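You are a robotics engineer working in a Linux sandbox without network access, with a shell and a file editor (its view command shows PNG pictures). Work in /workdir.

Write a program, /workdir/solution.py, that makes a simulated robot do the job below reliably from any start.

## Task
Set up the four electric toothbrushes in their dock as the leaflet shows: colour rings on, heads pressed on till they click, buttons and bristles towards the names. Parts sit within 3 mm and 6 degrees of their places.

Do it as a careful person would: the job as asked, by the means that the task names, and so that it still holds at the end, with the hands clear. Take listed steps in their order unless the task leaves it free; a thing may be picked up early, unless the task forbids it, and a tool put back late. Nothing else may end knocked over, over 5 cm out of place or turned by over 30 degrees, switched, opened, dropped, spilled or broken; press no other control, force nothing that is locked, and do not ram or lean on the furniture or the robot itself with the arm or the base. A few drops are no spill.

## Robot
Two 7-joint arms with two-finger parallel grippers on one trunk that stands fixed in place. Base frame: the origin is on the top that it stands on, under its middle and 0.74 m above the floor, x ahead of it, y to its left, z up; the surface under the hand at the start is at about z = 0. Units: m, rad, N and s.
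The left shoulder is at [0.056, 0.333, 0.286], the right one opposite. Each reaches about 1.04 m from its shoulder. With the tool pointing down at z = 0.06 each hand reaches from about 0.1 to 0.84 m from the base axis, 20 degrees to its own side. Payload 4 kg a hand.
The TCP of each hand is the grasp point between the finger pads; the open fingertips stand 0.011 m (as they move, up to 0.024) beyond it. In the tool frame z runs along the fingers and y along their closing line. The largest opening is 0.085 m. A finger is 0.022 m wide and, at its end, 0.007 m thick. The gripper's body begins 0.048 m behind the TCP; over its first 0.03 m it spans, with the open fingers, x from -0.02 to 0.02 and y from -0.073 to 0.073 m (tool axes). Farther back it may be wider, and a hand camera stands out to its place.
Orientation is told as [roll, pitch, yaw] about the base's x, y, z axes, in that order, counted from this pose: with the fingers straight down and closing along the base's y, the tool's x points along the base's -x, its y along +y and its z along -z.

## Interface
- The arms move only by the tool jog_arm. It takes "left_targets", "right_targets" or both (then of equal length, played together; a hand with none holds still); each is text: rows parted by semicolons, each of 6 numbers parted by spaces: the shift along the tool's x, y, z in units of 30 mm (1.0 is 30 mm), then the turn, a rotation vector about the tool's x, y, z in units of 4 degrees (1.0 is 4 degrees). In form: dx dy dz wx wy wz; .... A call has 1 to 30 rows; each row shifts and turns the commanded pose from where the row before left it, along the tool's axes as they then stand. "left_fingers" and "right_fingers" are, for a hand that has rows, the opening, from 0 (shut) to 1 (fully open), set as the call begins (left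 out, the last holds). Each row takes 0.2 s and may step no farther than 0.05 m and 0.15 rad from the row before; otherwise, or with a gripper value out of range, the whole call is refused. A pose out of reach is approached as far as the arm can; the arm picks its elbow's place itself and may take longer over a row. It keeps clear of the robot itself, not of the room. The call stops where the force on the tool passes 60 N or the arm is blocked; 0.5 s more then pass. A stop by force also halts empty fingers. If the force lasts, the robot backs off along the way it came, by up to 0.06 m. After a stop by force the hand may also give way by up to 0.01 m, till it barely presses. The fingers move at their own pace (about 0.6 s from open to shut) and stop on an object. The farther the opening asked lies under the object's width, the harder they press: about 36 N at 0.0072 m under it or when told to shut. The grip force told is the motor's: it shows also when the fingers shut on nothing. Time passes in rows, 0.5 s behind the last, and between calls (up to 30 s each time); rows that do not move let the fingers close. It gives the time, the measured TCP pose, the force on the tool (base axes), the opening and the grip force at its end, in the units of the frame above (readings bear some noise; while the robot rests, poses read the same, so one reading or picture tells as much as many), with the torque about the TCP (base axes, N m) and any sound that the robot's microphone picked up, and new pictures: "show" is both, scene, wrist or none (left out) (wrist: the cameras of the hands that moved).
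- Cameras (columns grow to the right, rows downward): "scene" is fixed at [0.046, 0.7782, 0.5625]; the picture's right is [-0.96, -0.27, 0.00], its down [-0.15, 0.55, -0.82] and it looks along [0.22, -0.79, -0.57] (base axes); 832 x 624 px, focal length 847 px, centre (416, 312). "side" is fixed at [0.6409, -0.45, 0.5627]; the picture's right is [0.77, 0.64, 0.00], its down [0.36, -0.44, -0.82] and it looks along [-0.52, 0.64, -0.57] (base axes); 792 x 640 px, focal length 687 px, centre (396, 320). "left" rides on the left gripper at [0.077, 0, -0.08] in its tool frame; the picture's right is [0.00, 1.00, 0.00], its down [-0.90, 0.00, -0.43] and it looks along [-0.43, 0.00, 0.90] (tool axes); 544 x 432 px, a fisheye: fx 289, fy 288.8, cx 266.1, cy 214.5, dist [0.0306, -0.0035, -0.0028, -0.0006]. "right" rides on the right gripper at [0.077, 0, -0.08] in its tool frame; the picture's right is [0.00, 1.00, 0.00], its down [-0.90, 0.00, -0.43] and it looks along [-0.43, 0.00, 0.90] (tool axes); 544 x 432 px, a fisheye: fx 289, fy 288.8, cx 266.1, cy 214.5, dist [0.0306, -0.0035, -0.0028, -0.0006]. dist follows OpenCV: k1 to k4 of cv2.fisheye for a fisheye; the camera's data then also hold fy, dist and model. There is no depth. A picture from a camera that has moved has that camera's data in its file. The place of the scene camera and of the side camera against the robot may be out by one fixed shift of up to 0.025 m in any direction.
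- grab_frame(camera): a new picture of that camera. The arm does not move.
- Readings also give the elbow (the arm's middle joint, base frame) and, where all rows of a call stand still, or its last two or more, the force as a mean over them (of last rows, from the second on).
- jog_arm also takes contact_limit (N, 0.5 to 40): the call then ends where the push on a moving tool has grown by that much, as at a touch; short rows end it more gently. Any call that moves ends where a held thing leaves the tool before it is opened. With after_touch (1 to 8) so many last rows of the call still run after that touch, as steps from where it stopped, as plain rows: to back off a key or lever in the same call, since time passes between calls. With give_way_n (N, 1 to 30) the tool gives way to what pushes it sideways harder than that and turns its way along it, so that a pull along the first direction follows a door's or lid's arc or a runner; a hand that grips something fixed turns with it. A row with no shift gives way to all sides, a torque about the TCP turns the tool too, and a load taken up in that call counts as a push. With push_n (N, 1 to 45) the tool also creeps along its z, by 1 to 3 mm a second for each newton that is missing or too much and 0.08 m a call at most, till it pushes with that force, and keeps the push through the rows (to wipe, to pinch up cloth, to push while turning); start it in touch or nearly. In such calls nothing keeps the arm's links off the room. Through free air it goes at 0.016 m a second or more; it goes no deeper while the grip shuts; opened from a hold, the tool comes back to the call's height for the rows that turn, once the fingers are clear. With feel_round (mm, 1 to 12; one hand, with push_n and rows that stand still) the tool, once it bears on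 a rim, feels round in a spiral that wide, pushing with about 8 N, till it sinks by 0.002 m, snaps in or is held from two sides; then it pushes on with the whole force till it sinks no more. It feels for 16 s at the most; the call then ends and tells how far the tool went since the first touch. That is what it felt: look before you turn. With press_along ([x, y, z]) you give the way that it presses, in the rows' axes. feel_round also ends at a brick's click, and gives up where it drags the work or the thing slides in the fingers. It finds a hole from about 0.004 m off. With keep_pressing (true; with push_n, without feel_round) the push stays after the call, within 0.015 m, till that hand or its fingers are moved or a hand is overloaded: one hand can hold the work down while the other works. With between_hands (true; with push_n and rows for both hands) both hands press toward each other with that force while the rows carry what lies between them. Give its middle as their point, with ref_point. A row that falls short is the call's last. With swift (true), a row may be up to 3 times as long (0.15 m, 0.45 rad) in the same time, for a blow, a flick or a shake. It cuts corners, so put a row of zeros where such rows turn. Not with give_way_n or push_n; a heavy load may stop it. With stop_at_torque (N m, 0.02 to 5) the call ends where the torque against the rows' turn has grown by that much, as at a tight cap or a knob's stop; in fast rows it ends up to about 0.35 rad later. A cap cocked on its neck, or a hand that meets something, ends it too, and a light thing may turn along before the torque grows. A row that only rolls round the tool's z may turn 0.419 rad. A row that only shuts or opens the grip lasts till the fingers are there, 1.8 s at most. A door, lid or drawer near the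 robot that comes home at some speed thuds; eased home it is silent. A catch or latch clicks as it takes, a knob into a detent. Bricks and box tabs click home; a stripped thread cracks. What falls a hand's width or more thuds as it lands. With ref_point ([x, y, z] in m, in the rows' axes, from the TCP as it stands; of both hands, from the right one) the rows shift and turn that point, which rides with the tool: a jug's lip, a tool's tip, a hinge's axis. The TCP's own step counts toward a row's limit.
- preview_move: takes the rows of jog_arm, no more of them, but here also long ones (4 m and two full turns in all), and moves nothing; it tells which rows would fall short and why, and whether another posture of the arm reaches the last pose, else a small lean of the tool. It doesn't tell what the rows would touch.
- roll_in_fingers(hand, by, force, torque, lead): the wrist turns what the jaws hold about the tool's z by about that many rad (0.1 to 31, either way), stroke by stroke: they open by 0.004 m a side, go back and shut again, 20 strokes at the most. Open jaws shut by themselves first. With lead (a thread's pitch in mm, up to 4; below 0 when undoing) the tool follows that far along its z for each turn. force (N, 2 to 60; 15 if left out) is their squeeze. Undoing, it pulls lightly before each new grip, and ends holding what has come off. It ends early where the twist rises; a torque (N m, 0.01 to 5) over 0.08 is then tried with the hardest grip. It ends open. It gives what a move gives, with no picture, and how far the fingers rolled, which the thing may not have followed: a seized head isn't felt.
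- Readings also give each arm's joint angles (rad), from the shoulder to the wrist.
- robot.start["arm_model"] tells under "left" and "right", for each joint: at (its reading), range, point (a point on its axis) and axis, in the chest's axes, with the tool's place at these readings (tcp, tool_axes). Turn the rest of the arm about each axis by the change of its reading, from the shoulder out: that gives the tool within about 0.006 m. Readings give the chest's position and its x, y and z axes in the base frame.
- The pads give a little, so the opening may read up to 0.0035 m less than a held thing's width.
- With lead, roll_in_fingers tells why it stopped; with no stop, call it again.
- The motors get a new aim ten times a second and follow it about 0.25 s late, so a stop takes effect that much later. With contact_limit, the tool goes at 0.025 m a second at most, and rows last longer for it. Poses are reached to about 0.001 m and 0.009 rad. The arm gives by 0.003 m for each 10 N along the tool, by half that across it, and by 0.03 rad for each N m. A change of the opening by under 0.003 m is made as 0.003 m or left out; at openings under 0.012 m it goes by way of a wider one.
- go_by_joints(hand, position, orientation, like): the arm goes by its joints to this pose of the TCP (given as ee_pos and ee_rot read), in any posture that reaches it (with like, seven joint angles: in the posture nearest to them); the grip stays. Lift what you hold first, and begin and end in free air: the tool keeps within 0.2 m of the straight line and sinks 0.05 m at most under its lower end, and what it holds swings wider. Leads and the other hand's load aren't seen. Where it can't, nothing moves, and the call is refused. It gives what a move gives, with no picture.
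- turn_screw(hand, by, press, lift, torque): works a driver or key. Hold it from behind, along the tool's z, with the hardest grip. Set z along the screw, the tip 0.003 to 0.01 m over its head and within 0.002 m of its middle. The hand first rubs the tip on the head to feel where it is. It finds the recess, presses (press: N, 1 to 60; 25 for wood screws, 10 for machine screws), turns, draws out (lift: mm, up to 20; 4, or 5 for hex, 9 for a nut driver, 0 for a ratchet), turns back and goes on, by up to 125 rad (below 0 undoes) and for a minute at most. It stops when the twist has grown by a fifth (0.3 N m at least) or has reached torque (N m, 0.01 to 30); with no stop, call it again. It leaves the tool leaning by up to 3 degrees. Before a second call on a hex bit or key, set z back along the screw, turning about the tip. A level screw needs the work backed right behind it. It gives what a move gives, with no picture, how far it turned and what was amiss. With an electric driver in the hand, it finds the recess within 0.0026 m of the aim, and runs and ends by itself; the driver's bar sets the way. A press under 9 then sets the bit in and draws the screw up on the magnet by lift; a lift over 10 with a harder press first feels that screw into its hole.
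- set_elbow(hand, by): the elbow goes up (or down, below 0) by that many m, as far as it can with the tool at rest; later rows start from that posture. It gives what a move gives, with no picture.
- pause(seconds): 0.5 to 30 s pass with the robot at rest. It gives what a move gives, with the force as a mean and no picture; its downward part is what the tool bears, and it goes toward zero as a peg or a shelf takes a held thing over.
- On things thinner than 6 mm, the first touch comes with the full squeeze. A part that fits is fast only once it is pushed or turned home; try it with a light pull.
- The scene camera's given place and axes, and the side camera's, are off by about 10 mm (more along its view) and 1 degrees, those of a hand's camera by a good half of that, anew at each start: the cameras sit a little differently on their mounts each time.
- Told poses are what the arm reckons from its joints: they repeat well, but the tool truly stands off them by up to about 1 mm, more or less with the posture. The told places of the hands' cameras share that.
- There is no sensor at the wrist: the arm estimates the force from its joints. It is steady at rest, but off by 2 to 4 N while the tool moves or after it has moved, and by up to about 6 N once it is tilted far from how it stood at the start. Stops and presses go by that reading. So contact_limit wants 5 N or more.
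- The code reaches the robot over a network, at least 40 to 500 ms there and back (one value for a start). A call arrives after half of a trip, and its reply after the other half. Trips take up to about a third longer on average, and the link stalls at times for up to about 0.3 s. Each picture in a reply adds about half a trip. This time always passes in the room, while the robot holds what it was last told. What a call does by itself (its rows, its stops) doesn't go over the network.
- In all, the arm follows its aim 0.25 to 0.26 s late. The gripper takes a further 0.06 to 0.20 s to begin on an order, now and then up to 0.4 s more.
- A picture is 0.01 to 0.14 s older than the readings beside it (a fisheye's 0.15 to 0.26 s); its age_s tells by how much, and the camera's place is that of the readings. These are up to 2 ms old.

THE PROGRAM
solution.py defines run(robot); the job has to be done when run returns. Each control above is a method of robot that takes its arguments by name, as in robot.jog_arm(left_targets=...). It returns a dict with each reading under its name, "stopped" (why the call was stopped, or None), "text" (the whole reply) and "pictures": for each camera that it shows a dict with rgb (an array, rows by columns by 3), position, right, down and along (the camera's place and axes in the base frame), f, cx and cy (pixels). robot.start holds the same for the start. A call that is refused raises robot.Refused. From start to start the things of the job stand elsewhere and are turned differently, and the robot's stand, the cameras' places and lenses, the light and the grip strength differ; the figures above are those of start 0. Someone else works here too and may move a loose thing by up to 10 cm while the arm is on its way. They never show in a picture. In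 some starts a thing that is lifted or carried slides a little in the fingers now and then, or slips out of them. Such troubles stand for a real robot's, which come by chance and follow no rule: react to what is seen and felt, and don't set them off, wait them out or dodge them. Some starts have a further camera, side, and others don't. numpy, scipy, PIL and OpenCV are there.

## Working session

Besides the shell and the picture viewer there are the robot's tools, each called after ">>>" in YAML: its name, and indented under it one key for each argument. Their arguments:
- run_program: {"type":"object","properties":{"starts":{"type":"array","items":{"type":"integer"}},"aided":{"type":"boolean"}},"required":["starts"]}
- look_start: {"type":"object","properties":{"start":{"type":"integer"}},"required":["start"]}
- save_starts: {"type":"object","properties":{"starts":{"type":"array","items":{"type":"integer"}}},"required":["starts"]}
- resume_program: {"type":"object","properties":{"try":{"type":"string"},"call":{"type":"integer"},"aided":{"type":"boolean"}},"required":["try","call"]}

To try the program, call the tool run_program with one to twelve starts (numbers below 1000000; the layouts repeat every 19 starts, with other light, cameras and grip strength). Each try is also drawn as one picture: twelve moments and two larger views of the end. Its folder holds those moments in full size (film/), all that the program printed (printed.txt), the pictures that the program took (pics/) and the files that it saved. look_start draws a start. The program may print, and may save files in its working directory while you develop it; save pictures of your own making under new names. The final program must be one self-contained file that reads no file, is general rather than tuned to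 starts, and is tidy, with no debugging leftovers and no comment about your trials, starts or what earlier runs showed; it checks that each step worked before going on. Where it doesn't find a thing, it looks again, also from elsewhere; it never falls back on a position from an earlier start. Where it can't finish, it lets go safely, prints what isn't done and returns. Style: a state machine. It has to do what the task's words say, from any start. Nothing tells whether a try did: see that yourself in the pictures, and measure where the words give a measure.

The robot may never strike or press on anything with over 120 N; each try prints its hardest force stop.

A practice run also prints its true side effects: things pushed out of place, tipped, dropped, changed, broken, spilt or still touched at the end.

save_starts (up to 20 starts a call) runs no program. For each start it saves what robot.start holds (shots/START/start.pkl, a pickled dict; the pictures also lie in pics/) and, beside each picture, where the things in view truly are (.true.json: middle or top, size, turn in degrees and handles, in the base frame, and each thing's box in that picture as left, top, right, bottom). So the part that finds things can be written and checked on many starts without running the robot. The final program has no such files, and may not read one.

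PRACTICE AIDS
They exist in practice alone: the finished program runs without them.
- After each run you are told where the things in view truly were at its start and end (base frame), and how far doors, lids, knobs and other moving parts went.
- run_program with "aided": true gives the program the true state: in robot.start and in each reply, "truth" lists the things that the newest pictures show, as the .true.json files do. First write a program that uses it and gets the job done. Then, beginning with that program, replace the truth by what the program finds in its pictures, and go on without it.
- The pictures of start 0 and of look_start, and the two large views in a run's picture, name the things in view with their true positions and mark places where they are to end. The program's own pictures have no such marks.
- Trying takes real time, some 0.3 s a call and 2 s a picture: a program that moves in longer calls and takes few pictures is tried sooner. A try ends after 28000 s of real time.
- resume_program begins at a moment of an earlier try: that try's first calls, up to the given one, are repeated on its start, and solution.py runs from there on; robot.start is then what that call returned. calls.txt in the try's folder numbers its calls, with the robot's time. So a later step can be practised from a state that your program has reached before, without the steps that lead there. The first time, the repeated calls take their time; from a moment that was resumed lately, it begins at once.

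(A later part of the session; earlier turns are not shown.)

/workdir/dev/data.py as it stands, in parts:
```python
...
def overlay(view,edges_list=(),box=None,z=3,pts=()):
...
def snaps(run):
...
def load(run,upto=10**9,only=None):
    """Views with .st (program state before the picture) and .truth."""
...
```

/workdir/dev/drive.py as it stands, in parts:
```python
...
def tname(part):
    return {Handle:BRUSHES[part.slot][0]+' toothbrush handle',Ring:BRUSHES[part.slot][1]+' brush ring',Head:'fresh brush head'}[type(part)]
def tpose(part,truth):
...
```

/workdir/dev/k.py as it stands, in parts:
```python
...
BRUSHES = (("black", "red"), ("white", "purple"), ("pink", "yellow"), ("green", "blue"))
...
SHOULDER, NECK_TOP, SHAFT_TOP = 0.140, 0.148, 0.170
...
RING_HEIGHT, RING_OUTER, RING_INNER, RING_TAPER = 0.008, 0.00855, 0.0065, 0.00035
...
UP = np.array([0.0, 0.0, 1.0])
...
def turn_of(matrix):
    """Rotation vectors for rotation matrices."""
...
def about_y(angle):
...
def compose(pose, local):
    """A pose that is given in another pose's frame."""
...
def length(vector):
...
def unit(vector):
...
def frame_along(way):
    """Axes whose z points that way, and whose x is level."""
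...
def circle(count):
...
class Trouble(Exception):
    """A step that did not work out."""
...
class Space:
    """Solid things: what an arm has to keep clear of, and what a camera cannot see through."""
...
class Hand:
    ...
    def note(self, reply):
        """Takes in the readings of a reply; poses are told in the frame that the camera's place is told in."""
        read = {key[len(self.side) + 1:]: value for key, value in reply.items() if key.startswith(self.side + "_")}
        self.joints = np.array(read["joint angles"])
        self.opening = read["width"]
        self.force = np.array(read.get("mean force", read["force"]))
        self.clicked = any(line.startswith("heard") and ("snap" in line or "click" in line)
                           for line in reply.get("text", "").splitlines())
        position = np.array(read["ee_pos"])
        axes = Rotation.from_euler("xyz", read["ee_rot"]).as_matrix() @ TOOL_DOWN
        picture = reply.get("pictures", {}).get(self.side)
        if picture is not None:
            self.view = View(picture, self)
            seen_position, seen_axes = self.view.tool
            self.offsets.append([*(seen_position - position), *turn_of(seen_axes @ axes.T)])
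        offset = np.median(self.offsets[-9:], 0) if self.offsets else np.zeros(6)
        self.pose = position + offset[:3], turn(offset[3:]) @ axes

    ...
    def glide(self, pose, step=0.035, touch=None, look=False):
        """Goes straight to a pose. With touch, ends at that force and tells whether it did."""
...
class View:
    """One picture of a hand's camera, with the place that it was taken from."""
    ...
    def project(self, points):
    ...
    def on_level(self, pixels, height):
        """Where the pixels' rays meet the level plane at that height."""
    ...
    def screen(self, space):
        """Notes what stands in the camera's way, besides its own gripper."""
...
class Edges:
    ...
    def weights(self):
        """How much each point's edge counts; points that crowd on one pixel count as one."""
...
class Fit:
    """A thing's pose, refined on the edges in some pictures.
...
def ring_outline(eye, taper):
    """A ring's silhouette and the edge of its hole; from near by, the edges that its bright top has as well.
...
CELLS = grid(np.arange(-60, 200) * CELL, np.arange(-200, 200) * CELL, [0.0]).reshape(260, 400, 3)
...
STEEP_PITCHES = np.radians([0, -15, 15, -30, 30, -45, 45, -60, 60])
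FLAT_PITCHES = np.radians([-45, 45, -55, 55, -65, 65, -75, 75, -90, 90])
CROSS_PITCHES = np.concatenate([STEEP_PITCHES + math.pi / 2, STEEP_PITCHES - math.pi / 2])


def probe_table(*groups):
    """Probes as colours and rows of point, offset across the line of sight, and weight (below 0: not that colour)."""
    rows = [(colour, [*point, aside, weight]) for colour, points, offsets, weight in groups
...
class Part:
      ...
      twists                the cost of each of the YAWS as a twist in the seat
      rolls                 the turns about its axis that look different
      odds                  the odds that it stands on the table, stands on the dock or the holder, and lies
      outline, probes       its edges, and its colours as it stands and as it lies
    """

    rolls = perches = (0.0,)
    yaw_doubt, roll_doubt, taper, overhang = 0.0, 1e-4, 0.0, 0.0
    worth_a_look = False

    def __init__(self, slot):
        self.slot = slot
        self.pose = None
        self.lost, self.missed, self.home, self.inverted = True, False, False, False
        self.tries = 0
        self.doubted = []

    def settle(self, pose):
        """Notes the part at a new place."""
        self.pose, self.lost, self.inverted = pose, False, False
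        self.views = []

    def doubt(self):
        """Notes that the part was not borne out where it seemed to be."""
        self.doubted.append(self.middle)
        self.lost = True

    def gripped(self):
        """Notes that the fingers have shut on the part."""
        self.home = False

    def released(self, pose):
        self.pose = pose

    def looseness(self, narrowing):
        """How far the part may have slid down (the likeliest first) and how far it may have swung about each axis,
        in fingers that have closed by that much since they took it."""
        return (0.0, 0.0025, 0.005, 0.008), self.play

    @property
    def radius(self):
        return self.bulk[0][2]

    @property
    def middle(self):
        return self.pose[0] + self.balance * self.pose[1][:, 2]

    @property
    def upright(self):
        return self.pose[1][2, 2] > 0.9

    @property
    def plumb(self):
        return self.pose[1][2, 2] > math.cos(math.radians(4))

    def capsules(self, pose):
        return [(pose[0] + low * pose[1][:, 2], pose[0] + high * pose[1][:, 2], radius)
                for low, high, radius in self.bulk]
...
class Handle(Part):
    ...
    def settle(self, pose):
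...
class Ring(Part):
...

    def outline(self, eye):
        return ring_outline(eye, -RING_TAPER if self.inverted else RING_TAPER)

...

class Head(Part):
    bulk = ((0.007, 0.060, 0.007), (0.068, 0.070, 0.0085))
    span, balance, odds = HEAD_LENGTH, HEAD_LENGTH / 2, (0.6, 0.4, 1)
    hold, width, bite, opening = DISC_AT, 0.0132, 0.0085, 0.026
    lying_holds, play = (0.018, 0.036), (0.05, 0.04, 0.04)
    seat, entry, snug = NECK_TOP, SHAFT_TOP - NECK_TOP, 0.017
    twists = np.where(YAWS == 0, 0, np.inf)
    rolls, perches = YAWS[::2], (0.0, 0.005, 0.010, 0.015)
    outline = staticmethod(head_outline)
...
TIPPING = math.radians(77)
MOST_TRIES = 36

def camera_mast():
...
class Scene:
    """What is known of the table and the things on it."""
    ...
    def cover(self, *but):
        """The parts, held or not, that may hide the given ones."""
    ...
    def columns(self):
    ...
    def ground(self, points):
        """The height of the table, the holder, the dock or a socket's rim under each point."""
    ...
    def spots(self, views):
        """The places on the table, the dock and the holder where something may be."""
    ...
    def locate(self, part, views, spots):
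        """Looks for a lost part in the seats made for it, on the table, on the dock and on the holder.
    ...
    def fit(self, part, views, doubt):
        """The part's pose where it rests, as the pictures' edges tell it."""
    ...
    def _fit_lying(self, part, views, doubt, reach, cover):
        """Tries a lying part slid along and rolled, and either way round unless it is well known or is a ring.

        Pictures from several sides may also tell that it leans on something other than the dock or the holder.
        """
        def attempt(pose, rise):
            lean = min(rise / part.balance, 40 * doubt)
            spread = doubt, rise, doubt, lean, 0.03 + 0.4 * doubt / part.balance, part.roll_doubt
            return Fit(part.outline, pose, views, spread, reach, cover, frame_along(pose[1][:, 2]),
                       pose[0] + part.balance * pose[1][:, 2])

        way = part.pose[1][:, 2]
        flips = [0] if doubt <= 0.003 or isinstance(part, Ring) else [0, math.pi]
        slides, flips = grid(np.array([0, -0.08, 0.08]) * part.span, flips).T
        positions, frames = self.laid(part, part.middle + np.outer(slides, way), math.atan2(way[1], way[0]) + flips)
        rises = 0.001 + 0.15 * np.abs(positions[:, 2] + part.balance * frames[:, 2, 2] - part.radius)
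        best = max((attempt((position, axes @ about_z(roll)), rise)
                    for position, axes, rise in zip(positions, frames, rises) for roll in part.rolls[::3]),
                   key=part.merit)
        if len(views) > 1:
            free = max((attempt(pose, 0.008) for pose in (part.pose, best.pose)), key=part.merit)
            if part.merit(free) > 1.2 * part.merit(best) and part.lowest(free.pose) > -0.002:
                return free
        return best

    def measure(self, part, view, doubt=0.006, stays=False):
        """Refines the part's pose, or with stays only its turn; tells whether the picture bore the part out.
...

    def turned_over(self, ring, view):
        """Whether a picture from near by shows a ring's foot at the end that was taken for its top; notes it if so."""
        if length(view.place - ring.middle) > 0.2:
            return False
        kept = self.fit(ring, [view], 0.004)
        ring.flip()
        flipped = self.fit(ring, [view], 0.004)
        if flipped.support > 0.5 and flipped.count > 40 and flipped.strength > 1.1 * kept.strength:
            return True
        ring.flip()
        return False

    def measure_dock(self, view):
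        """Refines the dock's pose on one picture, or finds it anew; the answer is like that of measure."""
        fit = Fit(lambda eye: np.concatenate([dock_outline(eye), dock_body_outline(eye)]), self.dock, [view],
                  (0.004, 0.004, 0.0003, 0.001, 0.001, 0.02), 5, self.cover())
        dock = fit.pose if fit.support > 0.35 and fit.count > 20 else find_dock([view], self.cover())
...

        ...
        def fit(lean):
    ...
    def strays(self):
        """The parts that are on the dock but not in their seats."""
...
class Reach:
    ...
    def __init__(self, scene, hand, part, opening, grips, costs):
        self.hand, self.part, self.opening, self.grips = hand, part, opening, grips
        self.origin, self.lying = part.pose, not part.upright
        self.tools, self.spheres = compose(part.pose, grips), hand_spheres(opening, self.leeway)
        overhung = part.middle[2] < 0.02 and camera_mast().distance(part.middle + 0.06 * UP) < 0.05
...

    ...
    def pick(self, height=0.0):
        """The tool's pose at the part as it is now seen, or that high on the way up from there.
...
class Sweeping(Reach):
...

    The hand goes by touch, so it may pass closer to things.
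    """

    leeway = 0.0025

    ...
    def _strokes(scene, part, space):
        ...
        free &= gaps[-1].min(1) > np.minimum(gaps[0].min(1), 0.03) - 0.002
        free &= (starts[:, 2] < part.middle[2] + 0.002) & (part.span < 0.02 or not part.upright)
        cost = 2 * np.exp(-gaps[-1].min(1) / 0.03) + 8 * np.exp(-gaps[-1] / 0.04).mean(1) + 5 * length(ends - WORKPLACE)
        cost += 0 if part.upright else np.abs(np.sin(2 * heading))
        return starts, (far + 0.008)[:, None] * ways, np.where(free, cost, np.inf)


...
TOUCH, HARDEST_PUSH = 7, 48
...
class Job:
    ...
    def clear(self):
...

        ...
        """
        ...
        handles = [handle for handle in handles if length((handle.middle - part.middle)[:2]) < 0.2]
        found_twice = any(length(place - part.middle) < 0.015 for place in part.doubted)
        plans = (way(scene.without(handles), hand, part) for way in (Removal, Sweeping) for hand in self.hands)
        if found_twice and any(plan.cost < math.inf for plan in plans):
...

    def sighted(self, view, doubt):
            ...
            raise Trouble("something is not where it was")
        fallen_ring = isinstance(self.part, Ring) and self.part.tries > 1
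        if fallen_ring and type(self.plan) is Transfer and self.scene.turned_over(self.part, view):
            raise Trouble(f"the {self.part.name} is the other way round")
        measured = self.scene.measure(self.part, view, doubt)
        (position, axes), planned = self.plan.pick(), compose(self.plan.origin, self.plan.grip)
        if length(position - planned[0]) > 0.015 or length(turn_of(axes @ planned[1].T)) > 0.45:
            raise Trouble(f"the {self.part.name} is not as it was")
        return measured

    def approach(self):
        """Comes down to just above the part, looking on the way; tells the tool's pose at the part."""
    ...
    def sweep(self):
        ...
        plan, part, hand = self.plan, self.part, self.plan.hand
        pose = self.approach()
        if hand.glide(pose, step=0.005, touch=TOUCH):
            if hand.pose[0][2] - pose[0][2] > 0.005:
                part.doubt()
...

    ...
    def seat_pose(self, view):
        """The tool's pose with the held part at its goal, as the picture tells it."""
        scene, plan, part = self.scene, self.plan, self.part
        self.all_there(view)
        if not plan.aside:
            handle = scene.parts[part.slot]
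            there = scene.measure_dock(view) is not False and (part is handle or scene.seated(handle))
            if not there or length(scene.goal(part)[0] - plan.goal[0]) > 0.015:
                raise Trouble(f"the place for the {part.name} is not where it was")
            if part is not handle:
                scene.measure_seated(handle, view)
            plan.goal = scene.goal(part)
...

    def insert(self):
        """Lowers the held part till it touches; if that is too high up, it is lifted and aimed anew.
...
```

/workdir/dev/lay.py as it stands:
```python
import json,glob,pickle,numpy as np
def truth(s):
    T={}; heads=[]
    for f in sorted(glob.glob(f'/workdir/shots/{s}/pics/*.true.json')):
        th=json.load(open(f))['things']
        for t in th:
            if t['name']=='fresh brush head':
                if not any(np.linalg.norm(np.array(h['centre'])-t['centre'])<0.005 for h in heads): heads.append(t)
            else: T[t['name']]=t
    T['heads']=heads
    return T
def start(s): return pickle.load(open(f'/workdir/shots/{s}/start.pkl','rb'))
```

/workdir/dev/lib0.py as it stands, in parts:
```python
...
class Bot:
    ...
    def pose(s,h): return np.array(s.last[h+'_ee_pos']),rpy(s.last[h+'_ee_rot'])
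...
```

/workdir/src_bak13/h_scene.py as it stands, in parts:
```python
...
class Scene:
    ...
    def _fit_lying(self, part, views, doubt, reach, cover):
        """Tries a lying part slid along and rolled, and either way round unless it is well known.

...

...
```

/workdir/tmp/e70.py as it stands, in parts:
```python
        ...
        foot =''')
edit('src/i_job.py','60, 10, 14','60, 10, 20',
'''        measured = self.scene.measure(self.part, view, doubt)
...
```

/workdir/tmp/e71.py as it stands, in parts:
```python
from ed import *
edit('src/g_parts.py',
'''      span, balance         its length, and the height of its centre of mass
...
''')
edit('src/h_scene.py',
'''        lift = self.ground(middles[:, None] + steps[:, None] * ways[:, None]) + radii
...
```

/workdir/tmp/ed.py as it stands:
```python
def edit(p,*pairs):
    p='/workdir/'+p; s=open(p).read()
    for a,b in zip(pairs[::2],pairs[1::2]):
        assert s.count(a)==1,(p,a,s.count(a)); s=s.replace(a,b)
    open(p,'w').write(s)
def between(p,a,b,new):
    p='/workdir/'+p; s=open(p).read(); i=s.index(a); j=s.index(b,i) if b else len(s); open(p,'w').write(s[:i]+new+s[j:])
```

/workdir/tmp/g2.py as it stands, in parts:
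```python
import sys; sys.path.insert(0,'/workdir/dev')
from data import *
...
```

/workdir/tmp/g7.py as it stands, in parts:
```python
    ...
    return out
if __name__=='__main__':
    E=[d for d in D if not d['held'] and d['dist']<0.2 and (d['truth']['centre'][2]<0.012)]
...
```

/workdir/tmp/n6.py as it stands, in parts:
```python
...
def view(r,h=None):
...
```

```bash
cd /workdir; cat dev/data.py; cd tmp; cat > g9.py <<'EOF'
import sys; sys.path.insert(0,'/workdir/dev')
from data import *
from k import *
from multiprocessing import Pool
def one(run):
    S=snaps(run); ns={n for n,st in S.items() if st.get('part') in (4,5,6,7) and st['state'] in('GRASP','SEARCH','SURVEY','SWEEP') and st['held'] is None}
    H,V=load(run,only=ns); out=[]
    for v in V:
        if v.n not in ns or not v.truth: continue
        st=v.st
        for i in range(4,8):
            t=[t for t in v.truth if t['name']==BRUSHES[i-4][1]+' brush ring']
            if not t or t[0]['centre'][2]>0.012 or (t[0]['tilt']<10 and st['part']!=i) or length(v.place-t[0]['centre'])>0.55: continue
            out.append(dict(run=run,n=v.n,state=st['state'],slot=i-4,mine=st['part']==i,pic=dict(v.reply['pictures'][v.hand.side]),mount=st['mount'][v.hand.side],opening=v.opening,pose=st['parts'][i]['pose'],lost=st['parts'][i]['lost'],truth=t[0],dist=length(v.place-t[0]['centre']),tint=v.hand.table_tint,dock=st['dock'],holder=st['holder']))
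    return out
if __name__=='__main__':
    with Pool(2) as P: D=sum(P.map(one,['062_start161','062_start164'],1),[])
    pickle.dump(D,open('g9.pkl','wb'))
    EP={}
    for d in D: EP.setdefault((d['run'][-3:],d['slot'],tuple(d['truth']['centre']),d['truth']['tilt']),[]).append(d)
    for k,e in EP.items(): print(k,[(d['n'],d['state'][:2],round(d['dist']*100)) for d in e if d['mine']][:9].__repr__().replace("'","").replace(' ',''),len(e))
EOF
export OPENBLAS_NUM_THREADS=1; time python g9.py
```

```text
import pickle,glob,os,sys,cv2,numpy as np
import k
from lay import truth as shot_truth
class FakeRobot:
    class Refused(Exception): pass
def entries(run):
    out=[]
    with open(f'/workdir/runs/{run}/tap.pkl','rb') as f:
        while True:
            try: out.append(pickle.load(f))
            except Exception: break
    files=sorted(glob.glob(f'/workdir/runs/{run}/pics/*.png'),key=lambda f:int(os.path.basename(f).split('_')[0])); by={}
    for f in files: by.setdefault(os.path.basename(f).split('_')[1][:-4],[]).append(f)
    for n,name,kw,o in out:
        if isinstance(o,dict):
            for c,p in o.get('pictures',{}).items():
                p['file']=by[c].pop(0) if by.get(c) else None
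                if os.path.exists(f'/workdir/runs/{run}/re/{n}_{c}.png'): p['file']=f'/workdir/runs/{run}/re/{n}_{c}.png'
    return out
def withrgb(o):
    o=dict(o); o['pictures']={c:dict(p,rgb=cv2.imread(p['file'])[:,:,::-1].copy()) for c,p in o.get('pictures',{}).items() if c in('left','right') and p['file']}; return o
def views(run,upto=10**9,only=None):
    E=entries(run); r=FakeRobot(); r.start=withrgb(E[0][3]); H={s:k.Hand(r,s) for s in('left','right')}; V=[]
    for n,name,kw,o in E[1:]:
        if n>upto: break
        if not isinstance(o,dict) or 'left_ee_pos' not in o: continue
        o=withrgb(o) if only is None or n in only else dict(o,pictures={})
        for h in H.values(): h.note(o)
        for s,h in H.items():
            if s in o['pictures']:
                v=h.view; v.n=n; v.reply=o; v.robot=[l for g in H.values() for l in g.chain.links(g.joints)[:4 if g is h else 6]]; V.append(v)
    return H,V
def layout(run): return int(run.split('start')[1])%19
SURVEYS=sorted([os.path.basename(d) for d in glob.glob('/workdir/runs/00[78]_*')],key=layout)
def pose_of(t,foot=0.0): return np.array([*t['centre'][:2],foot]),k.about_z(np.radians(t['yaw']))
def overlay(view,edges_list=(),box=None,z=3,pts=()):
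    if box is None:
        px=np.concatenate([e.pixels for e in edges_list]+[np.zeros((0,2))]+list(pts)); 
        if not len(px): px=view.centre[None]
        lo=np.maximum(px.min(0)-12,0).astype(int); hi=np.minimum(px.max(0)+12,view.size).astype(int); box=(*lo,*hi)
    x0,y0,x1,y1=box; im=cv2.resize(view.rgb[y0:y1,x0:x1,::-1],None,fx=z,fy=z,interpolation=cv2.INTER_CUBIC)
    def dot(p,c): cv2.circle(im,tuple((((p-[x0,y0])+0.5)*z*16-8).astype(int).tolist()),16,c,-1,cv2.LINE_AA,4)
    for e in edges_list:
        for p,o,f in zip(e.pixels,e.offset,e.found): dot(p,(0,255,0) if f and abs(o)<0.8 else (0,0,255))
    for P in pts:
        for p in P: dot(p,(255,255,0))
    return im
def robot_space(v):
    sp=k.Space()
    for l in v.robot: sp.add_capsule(*l)
    sp.add_capsule([0,0,0.09],[-0.17,0,0.8],0.018); sp.add_capsule([0,0,0.01],[0,0,0.02],0.045); sp.add_box([-0.0175,0,0.075],np.eye(3),[0.0925,0.03,0.025])
    return sp
def err(p,p0,sym=360):
    if p is None: return 'NONE'
    a=(np.degrees(k.yaw_of(p[1])-k.yaw_of(p0[1]))+sym/2)%sym-sym/2
    return f'({(p[0][0]-p0[0][0])*1000:.1f},{(p[0][1]-p0[0][1])*1000:.1f},{a:.1f})'
def snaps(run):
    out={}
    with open(f'/workdir/runs/{run}/snap.pkl','rb') as f:
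        while True:
            try: n,st=pickle.load(f); out[n]=st
            except Exception: break
    return out
def load(run,upto=10**9,only=None):
    """Views with .st (program state before the picture) and .truth."""
    H,V=views(run,upto,only); S=snaps(run); V=[v for v in V if v.n in S]
    for v in V:
        v.st=S[v.n]; v.truth=v.reply.get('truth'); v.arms=k.Space()
        for l in v.robot: v.arms.add_capsule(*l)
        v.screen(k.Space(v.arms,k.camera_mast()))
    for s,h in H.items():
        m=V[-1].st['mount'][s]
        if isinstance(m,tuple): h.mount=m
    if not isinstance(m,tuple): recal(H,[v for v in V if v.st['state']=='SURVEY'][:12])
    for v in V: v.screen(k.Space(v.arms,k.camera_mast()))
    return H,V
def scene_at(H,v):
    sc=k.Scene(list(H.values())); st=v.st; sc.dock,sc.holder=st['dock'],st['holder']
    for p,d in zip(sc.parts,st['parts']): p.__dict__.update({a:(b.copy() if isinstance(b,np.ndarray) else b) for a,b in d.items() if a not in('probes','lying_probes','telltale','views')})
    if st['held'] is not None:
        sc.held=sc.parts[st['held']]; sc.held.pose=k.compose(v.tool,st['grip'])
    return sc
def true_pose(v,name):
    for t in v.truth:
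        if t['name']==name: return pose_of(t,t['foot_top_z'][0])

def recal(H,S):
    for h in H.values(): h.mount=np.zeros(3),np.eye(3); k.sight_fingers([v for v in S if v.hand is h])
    return k.find_dock(S,None,True)
def survey_views(run):
    H,V=views(run); V=V[:12] if len(V)<40 else V
    for v in V:
        v.arms=k.Space()
        for l in v.robot: v.arms.add_capsule(*l)
        v.screen(k.Space(v.arms,k.camera_mast()))
    return H,V
('161', 0, (0.163, -0.258, 0.004), 0) [(247,GR,35),(249,GR,17),(252,GR,14)] 3
('161', 0, (0.353, 0.117, 0.008), 95) [(270,SE,36),(274,GR,33),(276,GR,17),(279,GR,13)] 4
('161', 0, (0.347, 0.109, 0.004), 180) [(296,SE,35),(299,GR,32),(301,GR,16),(306,GR,35),(308,GR,16),(311,GR,14)] 6
('161', 0, (0.206, 0.014, 0.008), 95) [(374,SE,37),(377,GR,32),(379,GR,15),(390,SU,52),(392,SU,46),(393,SU,47),(394,SU,46),(401,SU,52),(403,SU,46)] 14
('161', 1, (0.224, 0.109, 0.004), 0) [(435,GR,35),(437,GR,17),(440,GR,14)] 3
('161', 1, (0.35, 0.119, 0.008), 95) [(456,SE,36),(462,GR,27),(464,GR,13),(467,GR,12)] 4
('161', 1, (0.236, 0.078, 0.004), 180) [(521,SE,34),(524,GR,32),(526,GR,15),(531,GR,34),(533,GR,16),(536,GR,13)] 6
('161', 1, (0.234, 0.078, 0.004), 180) [(553,SE,34),(556,GR,32),(558,GR,15),(563,GR,34),(565,GR,16),(568,GR,13)] 6
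('161', 1, (0.236, 0.08, 0.004), 180) [(587,SE,36),(590,GR,32),(592,GR,15),(597,GR,28),(599,GR,13),(602,GR,12)] 6
('161', 1, (0.405, 0.142, 0.008), 95) [(623,SE,35),(625,SE,34),(629,GR,30),(631,GR,15),(634,GR,12)] 5
('161', 1, (0.261, 0.064, 0.008), 95) [(650,SE,34),(653,GR,30),(658,GR,29),(660,GR,14),(665,GR,32),(667,GR,16),(670,GR,13)] 7
('161', 2, (0.4, -0.225, 0.004), 0) [(687,GR,34),(689,GR,16),(692,GR,13)] 3
('161', 2, (0.259, 0.07, 0.008), 95) [(711,SE,36),(715,GR,33),(717,GR,16),(720,GR,13)] 4
('161', 2, (0.254, 0.059, 0.008), 95) [(738,SE,36),(741,GR,31),(743,GR,15),(746,GR,12)] 4
('161', 2, (0.369, 0.137, 0.008), 95) [(762,SE,39),(765,GR,32),(770,GR,29),(772,GR,14),(775,GR,12),(791,SU,54),(832,GR,31),(834,GR,16),(837,GR,12)] 12
('161', 3, (0.352, -0.308, 0.004), 0) [(806,GR,34),(808,GR,16),(811,GR,13)] 3
('161', 3, (0.268, 0.064, 0.008), 95) [(829,SE,33),(856,GR,33),(858,GR,16),(861,GR,13)] 8
('161', 2, (0.171, 0.137, 0.008), 95) [(853,SE,34),(889,GR,30),(891,GR,15),(894,GR,12)] 10
('161', 3, (0.267, 0.064, 0.008), 95) [(879,SE,36),(882,GR,29),(884,GR,14),(979,GR,33),(981,GR,16),(984,GR,13)] 15
('161', 2, (0.385, 0.134, 0.008), 95) [(910,SE,39),(913,GR,31),(915,GR,15),(918,GR,12)] 4
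('164', 0, (0.294, -0.238, 0.004), 0) [(120,GR,35),(122,GR,17),(125,GR,14)] 3
('164', 0, (0.215, 0.041, 0.008), 95) [(142,SE,36),(148,GR,28),(150,GR,14),(153,GR,12)] 4
('164', 0, (0.229, 0.046, 0.004), 180) [(179,SE,36),(182,GR,31),(184,GR,14),(189,GR,33),(191,GR,15),(194,GR,13)] 6
('164', 0, (0.229, 0.047, 0.004), 180) [(211,SE,36),(214,GR,31),(216,GR,14),(221,GR,33),(223,GR,15),(226,GR,12)] 6
('164', 0, (0.229, 0.049, 0.004), 180) [(243,SE,36),(246,GR,31)] 2
('164', 0, (0.275, 0.082, 0.004), 180) [(287,SE,34),(290,GR,31),(292,GR,14),(297,GR,33),(299,GR,15),(302,GR,13)] 6
('164', 0, (0.316, 0.205, 0.008), 95) [(356,SE,35),(359,GR,32),(361,GR,15),(370,SU,50),(371,SU,52),(372,SU,50),(374,SU,53),(376,SU,48),(385,SU,52)] 14
('164', 1, (0.201, -0.097, 0.004), 0) [(416,GR,28),(418,GR,13),(421,GR,11)] 3
('164', 2, (0.198, -0.307, 0.004), 0) [(473,GR,34),(475,GR,15),(478,GR,13)] 3
('164', 2, (0.212, 0.056, 0.008), 95) [(496,SE,35),(499,GR,31),(501,GR,14),(504,GR,11)] 4
('164', 2, (0.211, 0.056, 0.008), 95) [(512,SE,35),(515,SE,42),(519,SE,45),(521,SE,32),(523,SE,41),(525,SE,34),(527,SE,43),(531,SE,53),(534,SE,48)] 17
('164', 3, (0.574, -0.304, 0.004), 0) [(540,GR,33),(542,GR,15),(545,GR,13)] 3
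('164', 3, (0.273, 0.149, 0.008), 95) [(566,SE,38),(568,SE,32),(752,GR,29),(754,GR,14),(759,GR,29),(761,GR,14),(764,GR,12)] 24
('164', 2, (0.195, 0.024, 0.008), 95) [(594,SE,33),(597,GR,31),(599,GR,14),(614,SU,53),(615,SU,54),(618,SU,54),(627,SU,53),(628,SU,53),(630,SU,54)] 12
('164', 2, (0.215, 0.042, 0.008), 95) [(711,SE,33),(713,SE,39),(715,SE,38),(720,SE,35),(737,SE,47),(744,SE,32),(746,SE,49),(786,GR,30),(788,GR,14)] 16
('164', 3, (0.271, 0.15, 0.008), 95) [(783,SE,36),(975,GR,28),(977,GR,15),(980,GR,13)] 53
('164', 2, (0.197, 0.049, 0.008), 95) [(809,SE,33),(812,SE,42),(822,SE,48),(824,SE,46),(826,SE,34),(834,SE,34),(836,SE,37),(839,SE,46),(846,SU,53)] 30
('164', 2, (0.197, 0.024, 0.008), 95) [(925,SE,36),(927,SE,39),(932,SE,46),(934,SE,45),(937,SE,48),(955,SE,34),(957,SE,40),(959,SE,35),(962,SE,47)] 32
('164', 2, (0.264, 0.142, 0.008), 95) [(1064,SE,33),(1067,GR,30),(1069,GR,14),(1072,GR,12)] 4
('164', 2, (0.215, 0.038, 0.008), 95) [(1089,SE,33),(1091,SE,35),(1093,SE,39),(1096,SE,40),(1098,SE,36),(1100,SE,49),(1102,SE,39),(1104,SE,43),(1107,SE,45)] 15
('164', 2, (0.275, 0.16, 0.008), 95) [(1147,SE,36),(1149,SE,32),(1152,GR,32),(1154,GR,15),(1157,GR,12),(1162,GR,30),(1164,GR,14),(1167,GR,12)] 8
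('164', 2, (0.21, 0.054, 0.008), 95) [(1183,SE,33),(1185,SE,38),(1187,SE,34),(1189,SE,43),(1191,SE,41),(1198,SE,43),(1201,SE,44),(1206,SE,55),(1210,GR,28)] 11
real	0m21.174s
user	0m30.796s
sys	0m3.724s
```

```bash
cd /workdir/tmp; cat > g10.py <<'EOF'
import sys; sys.path.insert(0,'/workdir/dev')
from data import *
from k import *
from multiprocessing import Pool
np.set_printoptions(precision=2,suppress=True,linewidth=220)
D=pickle.load(open('g9.pkl','rb'))
EP={}
for d in D: EP.setdefault((d['run'][-3:],d['slot'],tuple(d['truth']['centre']),d['truth']['tilt']),[]).append(d)
def view_of(d):
    if 'v' not in d:
        h=type('H',(),dict(mount=d['mount'],opening=d['opening'],table_tint=d['tint']))(); v=d['v']=View(d['pic'],h); v.arms=Space(); v.screen(camera_mast())
    return d['v']
if __name__=='__main__':
    rows=[]
    for k,e in EP.items():
        if k[3]!=95: continue
        e=[d for d in e if d['mine']]; near=[d for d in e if d['dist']<0.2][:2]; far=[d for d in e if 0.2<d['dist']<0.4][:2]
        ims=[]
        for d in (far+far)[:2]+(near+near)[:2]:
            v=view_of(d); x,y=v.project(np.array(d['truth']['centre'])).astype(int); r=14 if d['dist']>0.2 else 28
            x=np.clip(x,r,544-r); y=np.clip(y,r,432-r)
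            im=overlay(v,[],box=(x-r,y-r,x+r,y+r),z=112//(2*r)); cv2.putText(im,str(d['n']),(2,12),0,0.4,(255,255,255)); ims.append(im)
        rows.append(np.hstack(ims))
    while len(rows)%3: rows.append(rows[0]*0)
    cv2.imwrite('v1.png',np.vstack([np.hstack(rows[i:i+3]) for i in range(0,len(rows),3)]))
EOF
python g10.py
```

```text
(no output)
```

View /workdir/tmp/v1.png

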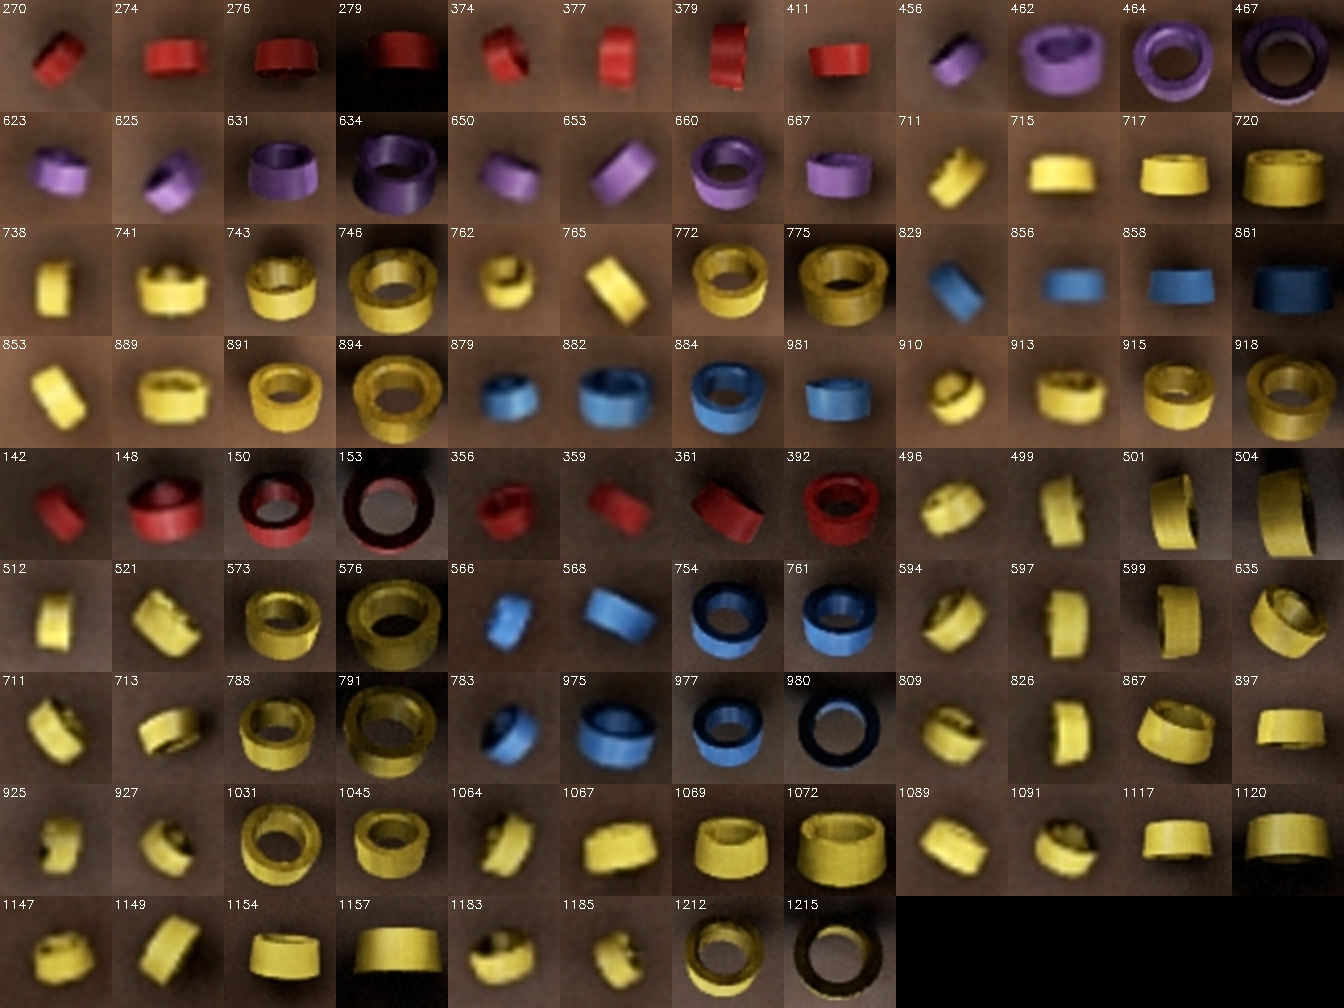

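```bash
cd /workdir/tmp; cat > g11.py <<'EOF'
from g10 import *
import time
def mk(taper,lit):
    def o(eye):
        t=ring_outline(eye,taper); t[:,6]*=lit; return t
    return o
HEAD=np.radians(np.arange(0,360,15))
def hyps(mid,eye):
    def at(z): return mid+(eye-mid)*(z-mid[2])/(eye[2]-mid[2])
    out=[(mk(RING_TAPER*s,1),at(0.004),np.eye(3)) for s in (1,-1)]
    for a in HEAD: out.append((mk(RING_TAPER,LIT),at(0.0085),frame_along(unit(np.array([math.cos(a),math.sin(a),-0.0875])))))
    return out
LIT=int(os.environ.get('LIT',0)); RE=float(os.environ.get('RE',0.0016))
def one(i):
    d=D[i]; v=view_of(d); rng=np.random.default_rng(i); c=np.array(d['truth']['centre'])+np.append(rng.normal(size=2)*0.0007,0.0003)
    res=[]
    for k,(o,m,ax) in enumerate(hyps(c,v.place)):
        sp=(0.003,0.003,0.0005,0.003,0.003,1e-4) if k<2 else (0.003,0.003,0.0005,0.015,0.015,0.1)
        best=None
        for sh in (0*UP,*(RE*circle(3))):
            f=Fit(o,(m+sh-0.004*ax[:,2],ax),[v],sp,np.clip(0.75/d['dist'],2,10),None,pivot=m+sh)
            if best is None or f.strength>best.strength: best=f
        f=best; res.append((f.strength,f.support,f.count,math.atan2(f.pose[1][1,2],f.pose[1][0,2]),np.concatenate([e.weights() for e in f.edges]).sum(),sum((1/(length(e.pixels[:,None]-e.pixels)<1).sum(1)).sum() for e in f.edges)))
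    return res
if __name__=='__main__':
    I=[i for i,d in enumerate(D) if d['mine'] and d['dist']<0.4 and d['state']!='SURVEY']
    t=time.time()
    with Pool(2) as P: R=dict(zip(I,map(np.array,P.map(one,I))))
    print(len(I),time.time()-t); pickle.dump(R,open(f'g11_{LIT}.pkl','wb'))
EOF
cat > g12.py <<'EOF'
from g10 import *
R=pickle.load(open(f'g11_{sys.argv[1]}.pkl','rb')); PW=float(sys.argv[2])
idx={id(d):i for i,d in enumerate(D)}
def sc(d): r=R[idx[id(d)]]; return r[:,0]*r[:,1]**PW
def lab(s):
    k=s.argmax(); o=1-k if k<2 else [2+(k-2+12+j)%24 for j in (-1,0,1)]; rival=np.max(s[o]); other=s[2:].max() if k<2 else s[:2].max()
    return ('UI'[k] if k<2 else str((k-2)*15))+f'/{s[k]/rival:.2f}'+(f'!{s[k]/other:.2f}' if s[k]<1.15*other else '')
for k,e in EP.items():
    e=[d for d in e if id(d) in idx and idx[id(d)] in R]
    if not e or (len(sys.argv)>3 and k[3]!=95): continue
    print(k[0],k[1],k[3],e[0]['n'],'ALL',lab(sum(map(sc,e))),'| far',' '.join(lab(sc(d)).split('/')[0] for d in e if d['dist']>0.2),'| near',' '.join(lab(sc(d)) for d in e if d['dist']<0.2))
EOF
export OPENBLAS_NUM_THREADS=1; LIT=0 python g11.py; python g12.py 0 0.5
```

```text
234 74.18363976478577
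161 0 0 247 ALL U/1.35 | far I | near U/1.63 U/1.90
161 0 95 270 ALL 45/1.00 | far 225 225 | near 45/1.06 45/1.71
161 0 180 296 ALL I/1.30 | far I I I | near I/1.28 I/1.47 I/2.42
161 0 95 374 ALL 45/1.46 | far 45 210 45 | near 60/1.62 60/1.58 45/1.77
161 1 0 435 ALL U/1.08 | far I | near U/1.30 U/1.27
161 1 95 456 ALL 30/1.63 | far 30 30 | near 45/2.11 30/1.36
161 1 180 521 ALL I/1.37 | far I I I | near I/2.42 I/1.25 I/1.63
161 1 180 553 ALL I/1.40 | far I I I | near I/1.52 I/1.47 I/2.22
161 1 180 587 ALL I/1.30 | far U I I | near I/1.78 I/1.41 I/1.45
161 1 95 623 ALL 270/1.48 | far 90 270 75 | near 270/1.79 270/1.92
161 1 95 650 ALL 330/1.70 | far 150 150 315 330 | near 315/2.50 330/2.31 330/2.00
161 2 0 687 ALL U/1.34 | far U | near U/1.89 U/1.18
161 2 95 711 ALL 165/1.58 | far 180 165 | near 150/2.52 165/1.70
161 2 95 738 ALL 195/1.79 | far 195 195 | near 195/1.80 195/2.37
161 2 95 762 ALL 105/2.03 | far 105 105 105 105 | near 105/2.31 105/2.20 105/1.37 105/2.50
161 3 0 806 ALL U/1.39 | far I | near U/2.19 U/1.69
161 3 95 829 ALL 15/1.34 | far 195 0 | near 15/1.28 15/2.15
161 2 95 853 ALL 120/2.02 | far 135 120 | near 105/2.50 135/2.75
161 3 95 879 ALL 300/1.69 | far 120 300 120 | near 300/3.09 300/2.04 315/1.96
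161 2 95 910 ALL 135/1.89 | far 165 135 | near 135/2.33 135/2.14
164 0 0 120 ALL U/1.20 | far I | near U/1.68 U/2.05
164 0 95 142 ALL 240/1.21 | far 165 75 | near 225/2.13 45/1.24
164 0 180 179 ALL I/1.35 | far I I I | near I/1.85 I/1.60 I/1.57
164 0 180 211 ALL I/1.36 | far I I I | near I/1.98 I/1.46 I/1.44
164 0 180 243 ALL I/1.27 | far I I | near 
164 0 180 287 ALL I/1.19 | far I I I | near I/1.76 I/1.22 U/1.21
164 0 95 356 ALL 15/1.86 | far 0 0 15 | near 30/1.62 15/2.46 15/2.38
164 1 0 416 ALL U/1.78 | far U | near U/1.93 U/1.93
164 2 0 473 ALL U/1.27 | far I | near U/1.61 U/1.71
164 2 95 496 ALL 150/1.33 | far 135 330 | near 165/1.32 165/1.99
164 2 95 512 ALL 135/1.77 | far 135 150 U U 135 | near 120/2.26 120/2.29
164 3 0 540 ALL U/1.32 | far U | near U/1.78 U/2.11
164 3 95 566 ALL 255/1.83 | far 270 255 210 I | near 255/2.61 255/2.52 255/2.12
164 2 95 594 ALL 255/1.66 | far 255 255 255 | near 225/1.47 255/1.86 255/1.96
164 2 95 711 ALL 300/1.56 | far 300 300 270 300 300 285 | near 300/2.41 300/2.28
164 3 95 783 ALL 210/1.63 | far I 210 | near 210/2.12 30/1.08
164 2 95 809 ALL 150/1.21 | far 150 330 150 U 150 150 315 150 U 150 U 135 | near 135/1.68 150/1.18 330/1.11
164 2 95 925 ALL 330/1.48 | far 315 150 330 U 315 150 345 345 150 90 315 330 | near 330/2.37 330/1.98 330/2.10
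164 2 95 1064 ALL 240/1.86 | far 240 240 | near 240/1.89 240/2.54
164 2 95 1089 ALL 180/1.24 | far 180 U 165 165 120 180 165 180 | near 0/1.05 15/1.06 165/1.36 195/1.74
164 2 95 1147 ALL 210/1.47 | far 210 30 195 225 | near 210/1.96 210/1.51 210/1.48 210/2.32
164 2 95 1183 ALL 270/1.47 | far 270 165 270 270 | near 270/2.05 270/1.10/workdir/tmp/g12.py:7: RuntimeWarning: invalid value encountered in scalar divide
  return ('UI'[k] if k<2 else str((k-2)*15))+f'/{s[k]/rival:.2f}'+(f'!{s[k]/other:.2f}' if s[k]<1.15*other else '')
```

```bash
cd /workdir/tmp; cat > e72.py <<'EOF'
from ed import *
between('src/g_parts.py','    def outline(self, eye):\n        return ring_outline','class Head(Part)','''    def settle(self, pose):
        super().settle(pose)
        self.votes = np.zeros(len(STANCES))

    @property
    def way_known(self):
        return self.votes.any()

    def outline(self, eye):
        """Which side of an edge is the brighter one is known only while the ring stands."""
        return ring_outline(eye, -RING_TAPER if self.inverted else RING_TAPER) * ((1,) * 6 + (self.upright,))

    def stand(self, middle, axes):
        """Notes the ring with its middle there and its axes, from foot to top, like that."""
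        self.inverted = axes[2, 2] < -0.9
        axes = np.eye(3) if self.inverted else axes
        self.pose = middle - self.balance * axes[:, 2], axes

    def read_stance(self, view, ground, cover):
        """Takes in what a picture tells of the way that the fallen ring stands or lies on ground of that height.

        Its foot is told from its top only from near by.
        """
        middle, distance = self.middle, length(view.place - self.middle)
        present = (STANCES[:, :, 2] @ self.pose[1][:, 2] * (-1 if self.inverted else 1)).argmax()
        trial, fits = copy.copy(self), []
        for axes in STANCES:
            height = ground + (self.balance if abs(axes[2, 2]) > 0.9 else self.radius)
            trial.stand(view.on_level(view.project(middle), height), axes)
            spread = (0.003, 0.003, 0.0005) + ((0.003, 0.003, 1e-4) if trial.upright else (0.015, 0.015, 0.1))
            fits.append(max((Fit(trial.outline, (trial.pose[0] + shift, trial.pose[1]), [view], spread,
                                 max(0.75 / distance, 2), cover, pivot=trial.middle + shift)
                             for shift in (0 * UP, *(0.0016 * circle(3)))), key=lambda fit: fit.strength))
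        votes = np.array([fit.strength * math.sqrt(fit.support) for fit in fits])
        self.votes += votes if distance < 0.2 else 0.5 * np.maximum(votes, np.roll(votes, len(votes) // 2))
        best = (self.votes * (1 + 0.01 * STANCES[:, :, 2] @ STANCES[present, :, 2])).argmax()
        if self.votes[best] > 1.1 * self.votes[present] + 4 and fits[best].support > 0.45:
            position, axes = fits[best].pose
            self.stand(position + self.balance * axes[:, 2], axes if abs(axes[2, 2]) < 0.9 else STANCES[best])

    def grips(self, anyhow):
        """An inverted ring is taken at a slant, so that it can be tipped onto its side."""
        grips, cost = super().grips(anyhow)
        slanted = np.isclose(-grips[1][..., 2, 2], math.cos(math.pi / 4), atol=0.01)
        return grips, np.where(self.inverted and not anyhow and ~slanted, np.inf, cost)


''')
edit('src/g_parts.py',
'''CROSS_PITCHES = np.concatenate([STEEP_PITCHES + math.pi / 2, STEEP_PITCHES - math.pi / 2])
''','''CROSS_PITCHES = np.concatenate([STEEP_PITCHES + math.pi / 2, STEEP_PITCHES - math.pi / 2])
# A ring's axes on its foot, on its side, on its top, and on its side the other way round.
ON_SIDE = frame_along(unit(circle(24) - UP * 2 * RING_TAPER / RING_HEIGHT))
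STANCES = np.array([np.eye(3), *ON_SIDE[:12], about_y(math.pi), *ON_SIDE[12:]])
''',
'''    worth_a_look = False
''','''    worth_a_look = way_known = False
''',
'''        self.tries = 0
''','''        self.tries = self.pushes = 0
''')
between('src/h_scene.py','    def turned_over','    def measure_dock','')
edit('src/h_scene.py',
'MOST_TRIES = 36','MOST_TRIES, MOST_PUSHES = 36, 3',
''' unless it is well known or is a ring.''',''' unless it is well known.''',
'''            lean = min(rise / part.balance, 40 * doubt)
''','''            lean = rise / max(part.balance, Head.balance)
''',
'''        flips = [0] if doubt <= 0.003 or isinstance(part, Ring) else [0, math.pi]
''','''        flips = [0, math.pi] if doubt > 0.003 and not part.way_known else [0]
''',
'''        self.origin, self.lying = part.pose, not part.upright
''','''        self.origin, self.lying, self.inverted = part.pose, not part.upright, part.inverted
''',
'''        free &= (starts[:, 2] < part.middle[2] + 0.002) & (part.span < 0.02 or not part.upright)
''','''        free &= (starts[:, 2] < part.middle[2] + 0.002) & (part.span < 0.02 or not part.upright)
        free &= part.pushes < MOST_PUSHES
''',
'''    The hand goes by touch, so it may pass closer to things.
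''','''    The hand goes by touch, so it may pass closer to things. Pushes that do not get a part off the dock are given up.
''')
edit('src/i_job.py',
'''        fallen_ring = isinstance(self.part, Ring) and self.part.tries > 1
        if fallen_ring and type(self.plan) is Transfer and self.scene.turned_over(self.part, view):
            raise Trouble(f"the {self.part.name} is the other way round")
        measured = self.scene.measure(self.part, view, doubt)
        (position, axes), planned = self.plan.pick(), compose(self.plan.origin, self.plan.grip)
        if length(position - planned[0]) > 0.015 or length(turn_of(axes @ planned[1].T)) > 0.45:
            raise Trouble(f"the {self.part.name} is not as it was")
''','''        scene, plan, part = self.scene, self.plan, self.part
        if isinstance(part, Ring) and part.tries > 1 and part.middle[2] < SHOULDER / 2:
            part.read_stance(view, scene.ground(part.middle[None])[0], Space(scene.cover(part), scene.columns()))
        measured = scene.measure(part, view, doubt)
        (position, axes), planned = plan.pick(), compose(plan.origin, plan.grip)
        shifted = length(position - planned[0]) > 0.015 or length(turn_of(axes @ planned[1].T)) > 0.45
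        if shifted or part.inverted != plan.inverted:
            raise Trouble(f"the {part.name} is not as it was")
''',
'''        found_twice = any(length(place - part.middle) < 0.015 for place in part.doubted)
''','''        found_twice = part.pushes or any(length(place - part.middle) < 0.015 for place in part.doubted)
        part.pushes = 0
''',
'''        pose = self.approach()
        if hand.glide(pose, step=0.005, touch=TOUCH):
''','''        part.pushes += part in self.scene.strays()
        pose = self.approach()
        if hand.glide(pose, step=0.005, touch=TOUCH):
''')
edit('src/g_parts.py','''        self.home = False

    def released''','''        self.home, self.pushes = False, 0

    def released''',
"np.where(self.inverted and not anyhow and ~slanted, np.inf, cost)","np.where(slanted | anyhow | (not self.inverted), cost, np.inf)",
"self.inverted = axes[2, 2] < -0.9","self.inverted = bool(axes[2, 2] < -0.9)")
EOF
python e72.py; cd ..; cat src/*.py > dev/k.py; awk 'length>120{print FILENAME": "FNR}' src/*.py; cd tmp; cat > g13.py <<'EOF'
from g10 import *
import time
TRUE={}
def lab(r): return 'I' if r.inverted else 'U' if r.upright else f'{np.degrees(math.atan2(r.pose[1][1,2],r.pose[1][0,2]))%360:.0f}'
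def one(k):
    e=[d for d in EP[k] if d['mine']]; out=[]; sc=Scene([]); sc.dock,sc.holder=e[0]['dock'],e[0]['holder']; r=sc.parts[4+k[1]]
    sc.table=length(CELLS-k[2])<0.06; started=False; S=[]
    for d in e:
        v=view_of(d); c=np.array(k[2])
        if d['state']=='SEARCH' and len(S)<3:
            S.append(v); r.lost=True; r.tries=2; su=sc.locate(r,S,sc.spots(S)); out.append(f'S{su:.2f}'+('' if r.lost else f':{lab(r)}({1000*length(r.middle-c):.0f})'))
        if d['state']=='GRASP':
            if r.lost: r.settle(d['pose'])
            r.read_stance(v,0.0,None); doubt=0.01 if d['dist']>0.2 else 0.004 if d['dist']>0.132 else 0.002
            m=sc.measure(r,v,doubt); out.append(('f' if d['dist']>0.2 else 'N')+f'{lab(r)}({1000*length(r.middle-c):.0f}){"" if m else m}')
    return f"{k[0]} {k[1]} {k[3]} {e[0]['n']} "+' '.join(out)
if __name__=='__main__':
    t=time.time()
    with Pool(2) as P: print('\n'.join(P.map(one,list(EP),1)))
    print(time.time()-t)
EOF
export OPENBLAS_NUM_THREADS=1; python g13.py
```

```text
161 0 0 247 fU(2) NU(1) NU(1)
161 0 95 270 S0.33:57(1) f50(2) N48(2) N48(2)False
161 0 180 296 S0.55:U(1) fU(0) NI(0) fI(1) NI(1) NI(1)
161 0 95 374 S0.49:U(4) f41(2) N43(1) f43(1) N42(1) N43(1)
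161 1 0 435 fU(1) NU(1) NU(1)
161 1 95 456 S0.34:62(2) f38(1) N42(2) N41(1)
161 1 180 521 S0.53:U(1) fU(1) NI(2) fI(1) NI(1) NI(1)
161 1 180 553 S0.63:U(1) fU(2) NI(2) fI(1) NI(1) NI(1)
161 1 180 587 S0.46:U(2) fU(3) NI(2) fI(1) NI(2) NI(2)
161 1 95 623 S0.39:U(5) S0.38:84(2) f89(2) N267(2) N266(2)
161 1 95 650 S0.33:92(1) f143(1) f143(1) N326(2) f325(1) N325(1) N325(1)
161 2 0 687 fU(2) NU(2) NU(2)
161 2 95 711 S0.33:346(2) f343(2) N164(2) N164(1)
161 2 95 738 S0.51:191(2) f190(1) N192(1) N196(2)
161 2 95 762 S0.39:145(2) f106(2) f105(2) N105(2) N105(1) f105(2) N105(3) N106(2)
161 3 0 806 fU(0) NU(0) NU(0)
161 3 95 829 S0.44:5(2) f10(1) N10(1) N10(2)
161 2 95 853 S0.50:121(1) f122(1) N122(2) N122(1)
161 3 95 879 S0.44:129(1) f130(1) N308(1) f308(1) N309(1) N309(1)
161 2 95 910 S0.49:U(6) fU(4) N129(1) N129(1)
164 0 0 120 fU(1) NU(1) NU(1)
164 0 95 142 S0.34:221(1) f233(3) N237(2) N237(2)False
164 0 180 179 S0.53:U(0) fU(1) NI(1) fI(1) NI(2) NI(2)
164 0 180 211 S0.53:U(3) fU(1) NI(0) fI(1) NI(2) NI(2)
164 0 180 243 S0.49:U(1) fU(1)
164 0 180 287 S0.53:U(2) fU(2) NI(2) fI(1) NI(2) NI(2)
164 0 95 356 S0.43:U(4) f12(2) N12(1) f12(2) N12(1) N13(1)
164 1 0 416 fU(1) NU(2) NU(2)
164 2 0 473 fU(1) NU(0) NU(0)
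164 2 95 496 S0.45:U(4) f146(2) N145(2) N143(3)
164 2 95 512 S0.43:311(2) S0.39:311(2) S0.46:132(1) f138(2) N133(2) N134(2)
164 3 0 540 fU(1) NU(2) NU(2)
164 3 95 566 S0.44:269(1) S0.36:257(1) f258(1) N257(1) f257(1) N258(1) N258(1)
164 2 95 594 S0.45:U(4) f75(1) N257(1) f257(1) N257(1) N253(1)
164 2 95 711 S0.39:U(4) S0.45:298(1) S0.42:299(1) f298(1) N297(1) N297(1)
164 3 95 783 S0.36:198(3) f219(2) N212(1) N211(1)
164 2 95 809 S0.43:U(4) S0.38:U(4) S0.19:U(4) f150(1) N150(0) f150(1) N150(0) N150(1)
164 2 95 925 S0.43:159(1) S0.40:158(1) S0.33:159(1) f158(1) N330(1) f329(1) N329(1) N329(1)
164 2 95 1064 S0.37:226(4) f245(1) N242(1) N240(1)
164 2 95 1089 S0.42:175(1) S0.33:209(2) S0.35:36(2) f356(1) N359(1) N358(1) f358(1) N359(2) N179(1)
164 2 95 1147 S0.46:204(1) S0.44:29(2) f29(2) N210(2) N209(1) f209(1)False N209(2) N209(2)
164 2 95 1183 S0.45:U(4) S0.35:192(1) S0.36:200(2) f269(2) N270(2) N269(1)
69.81409454345703
```

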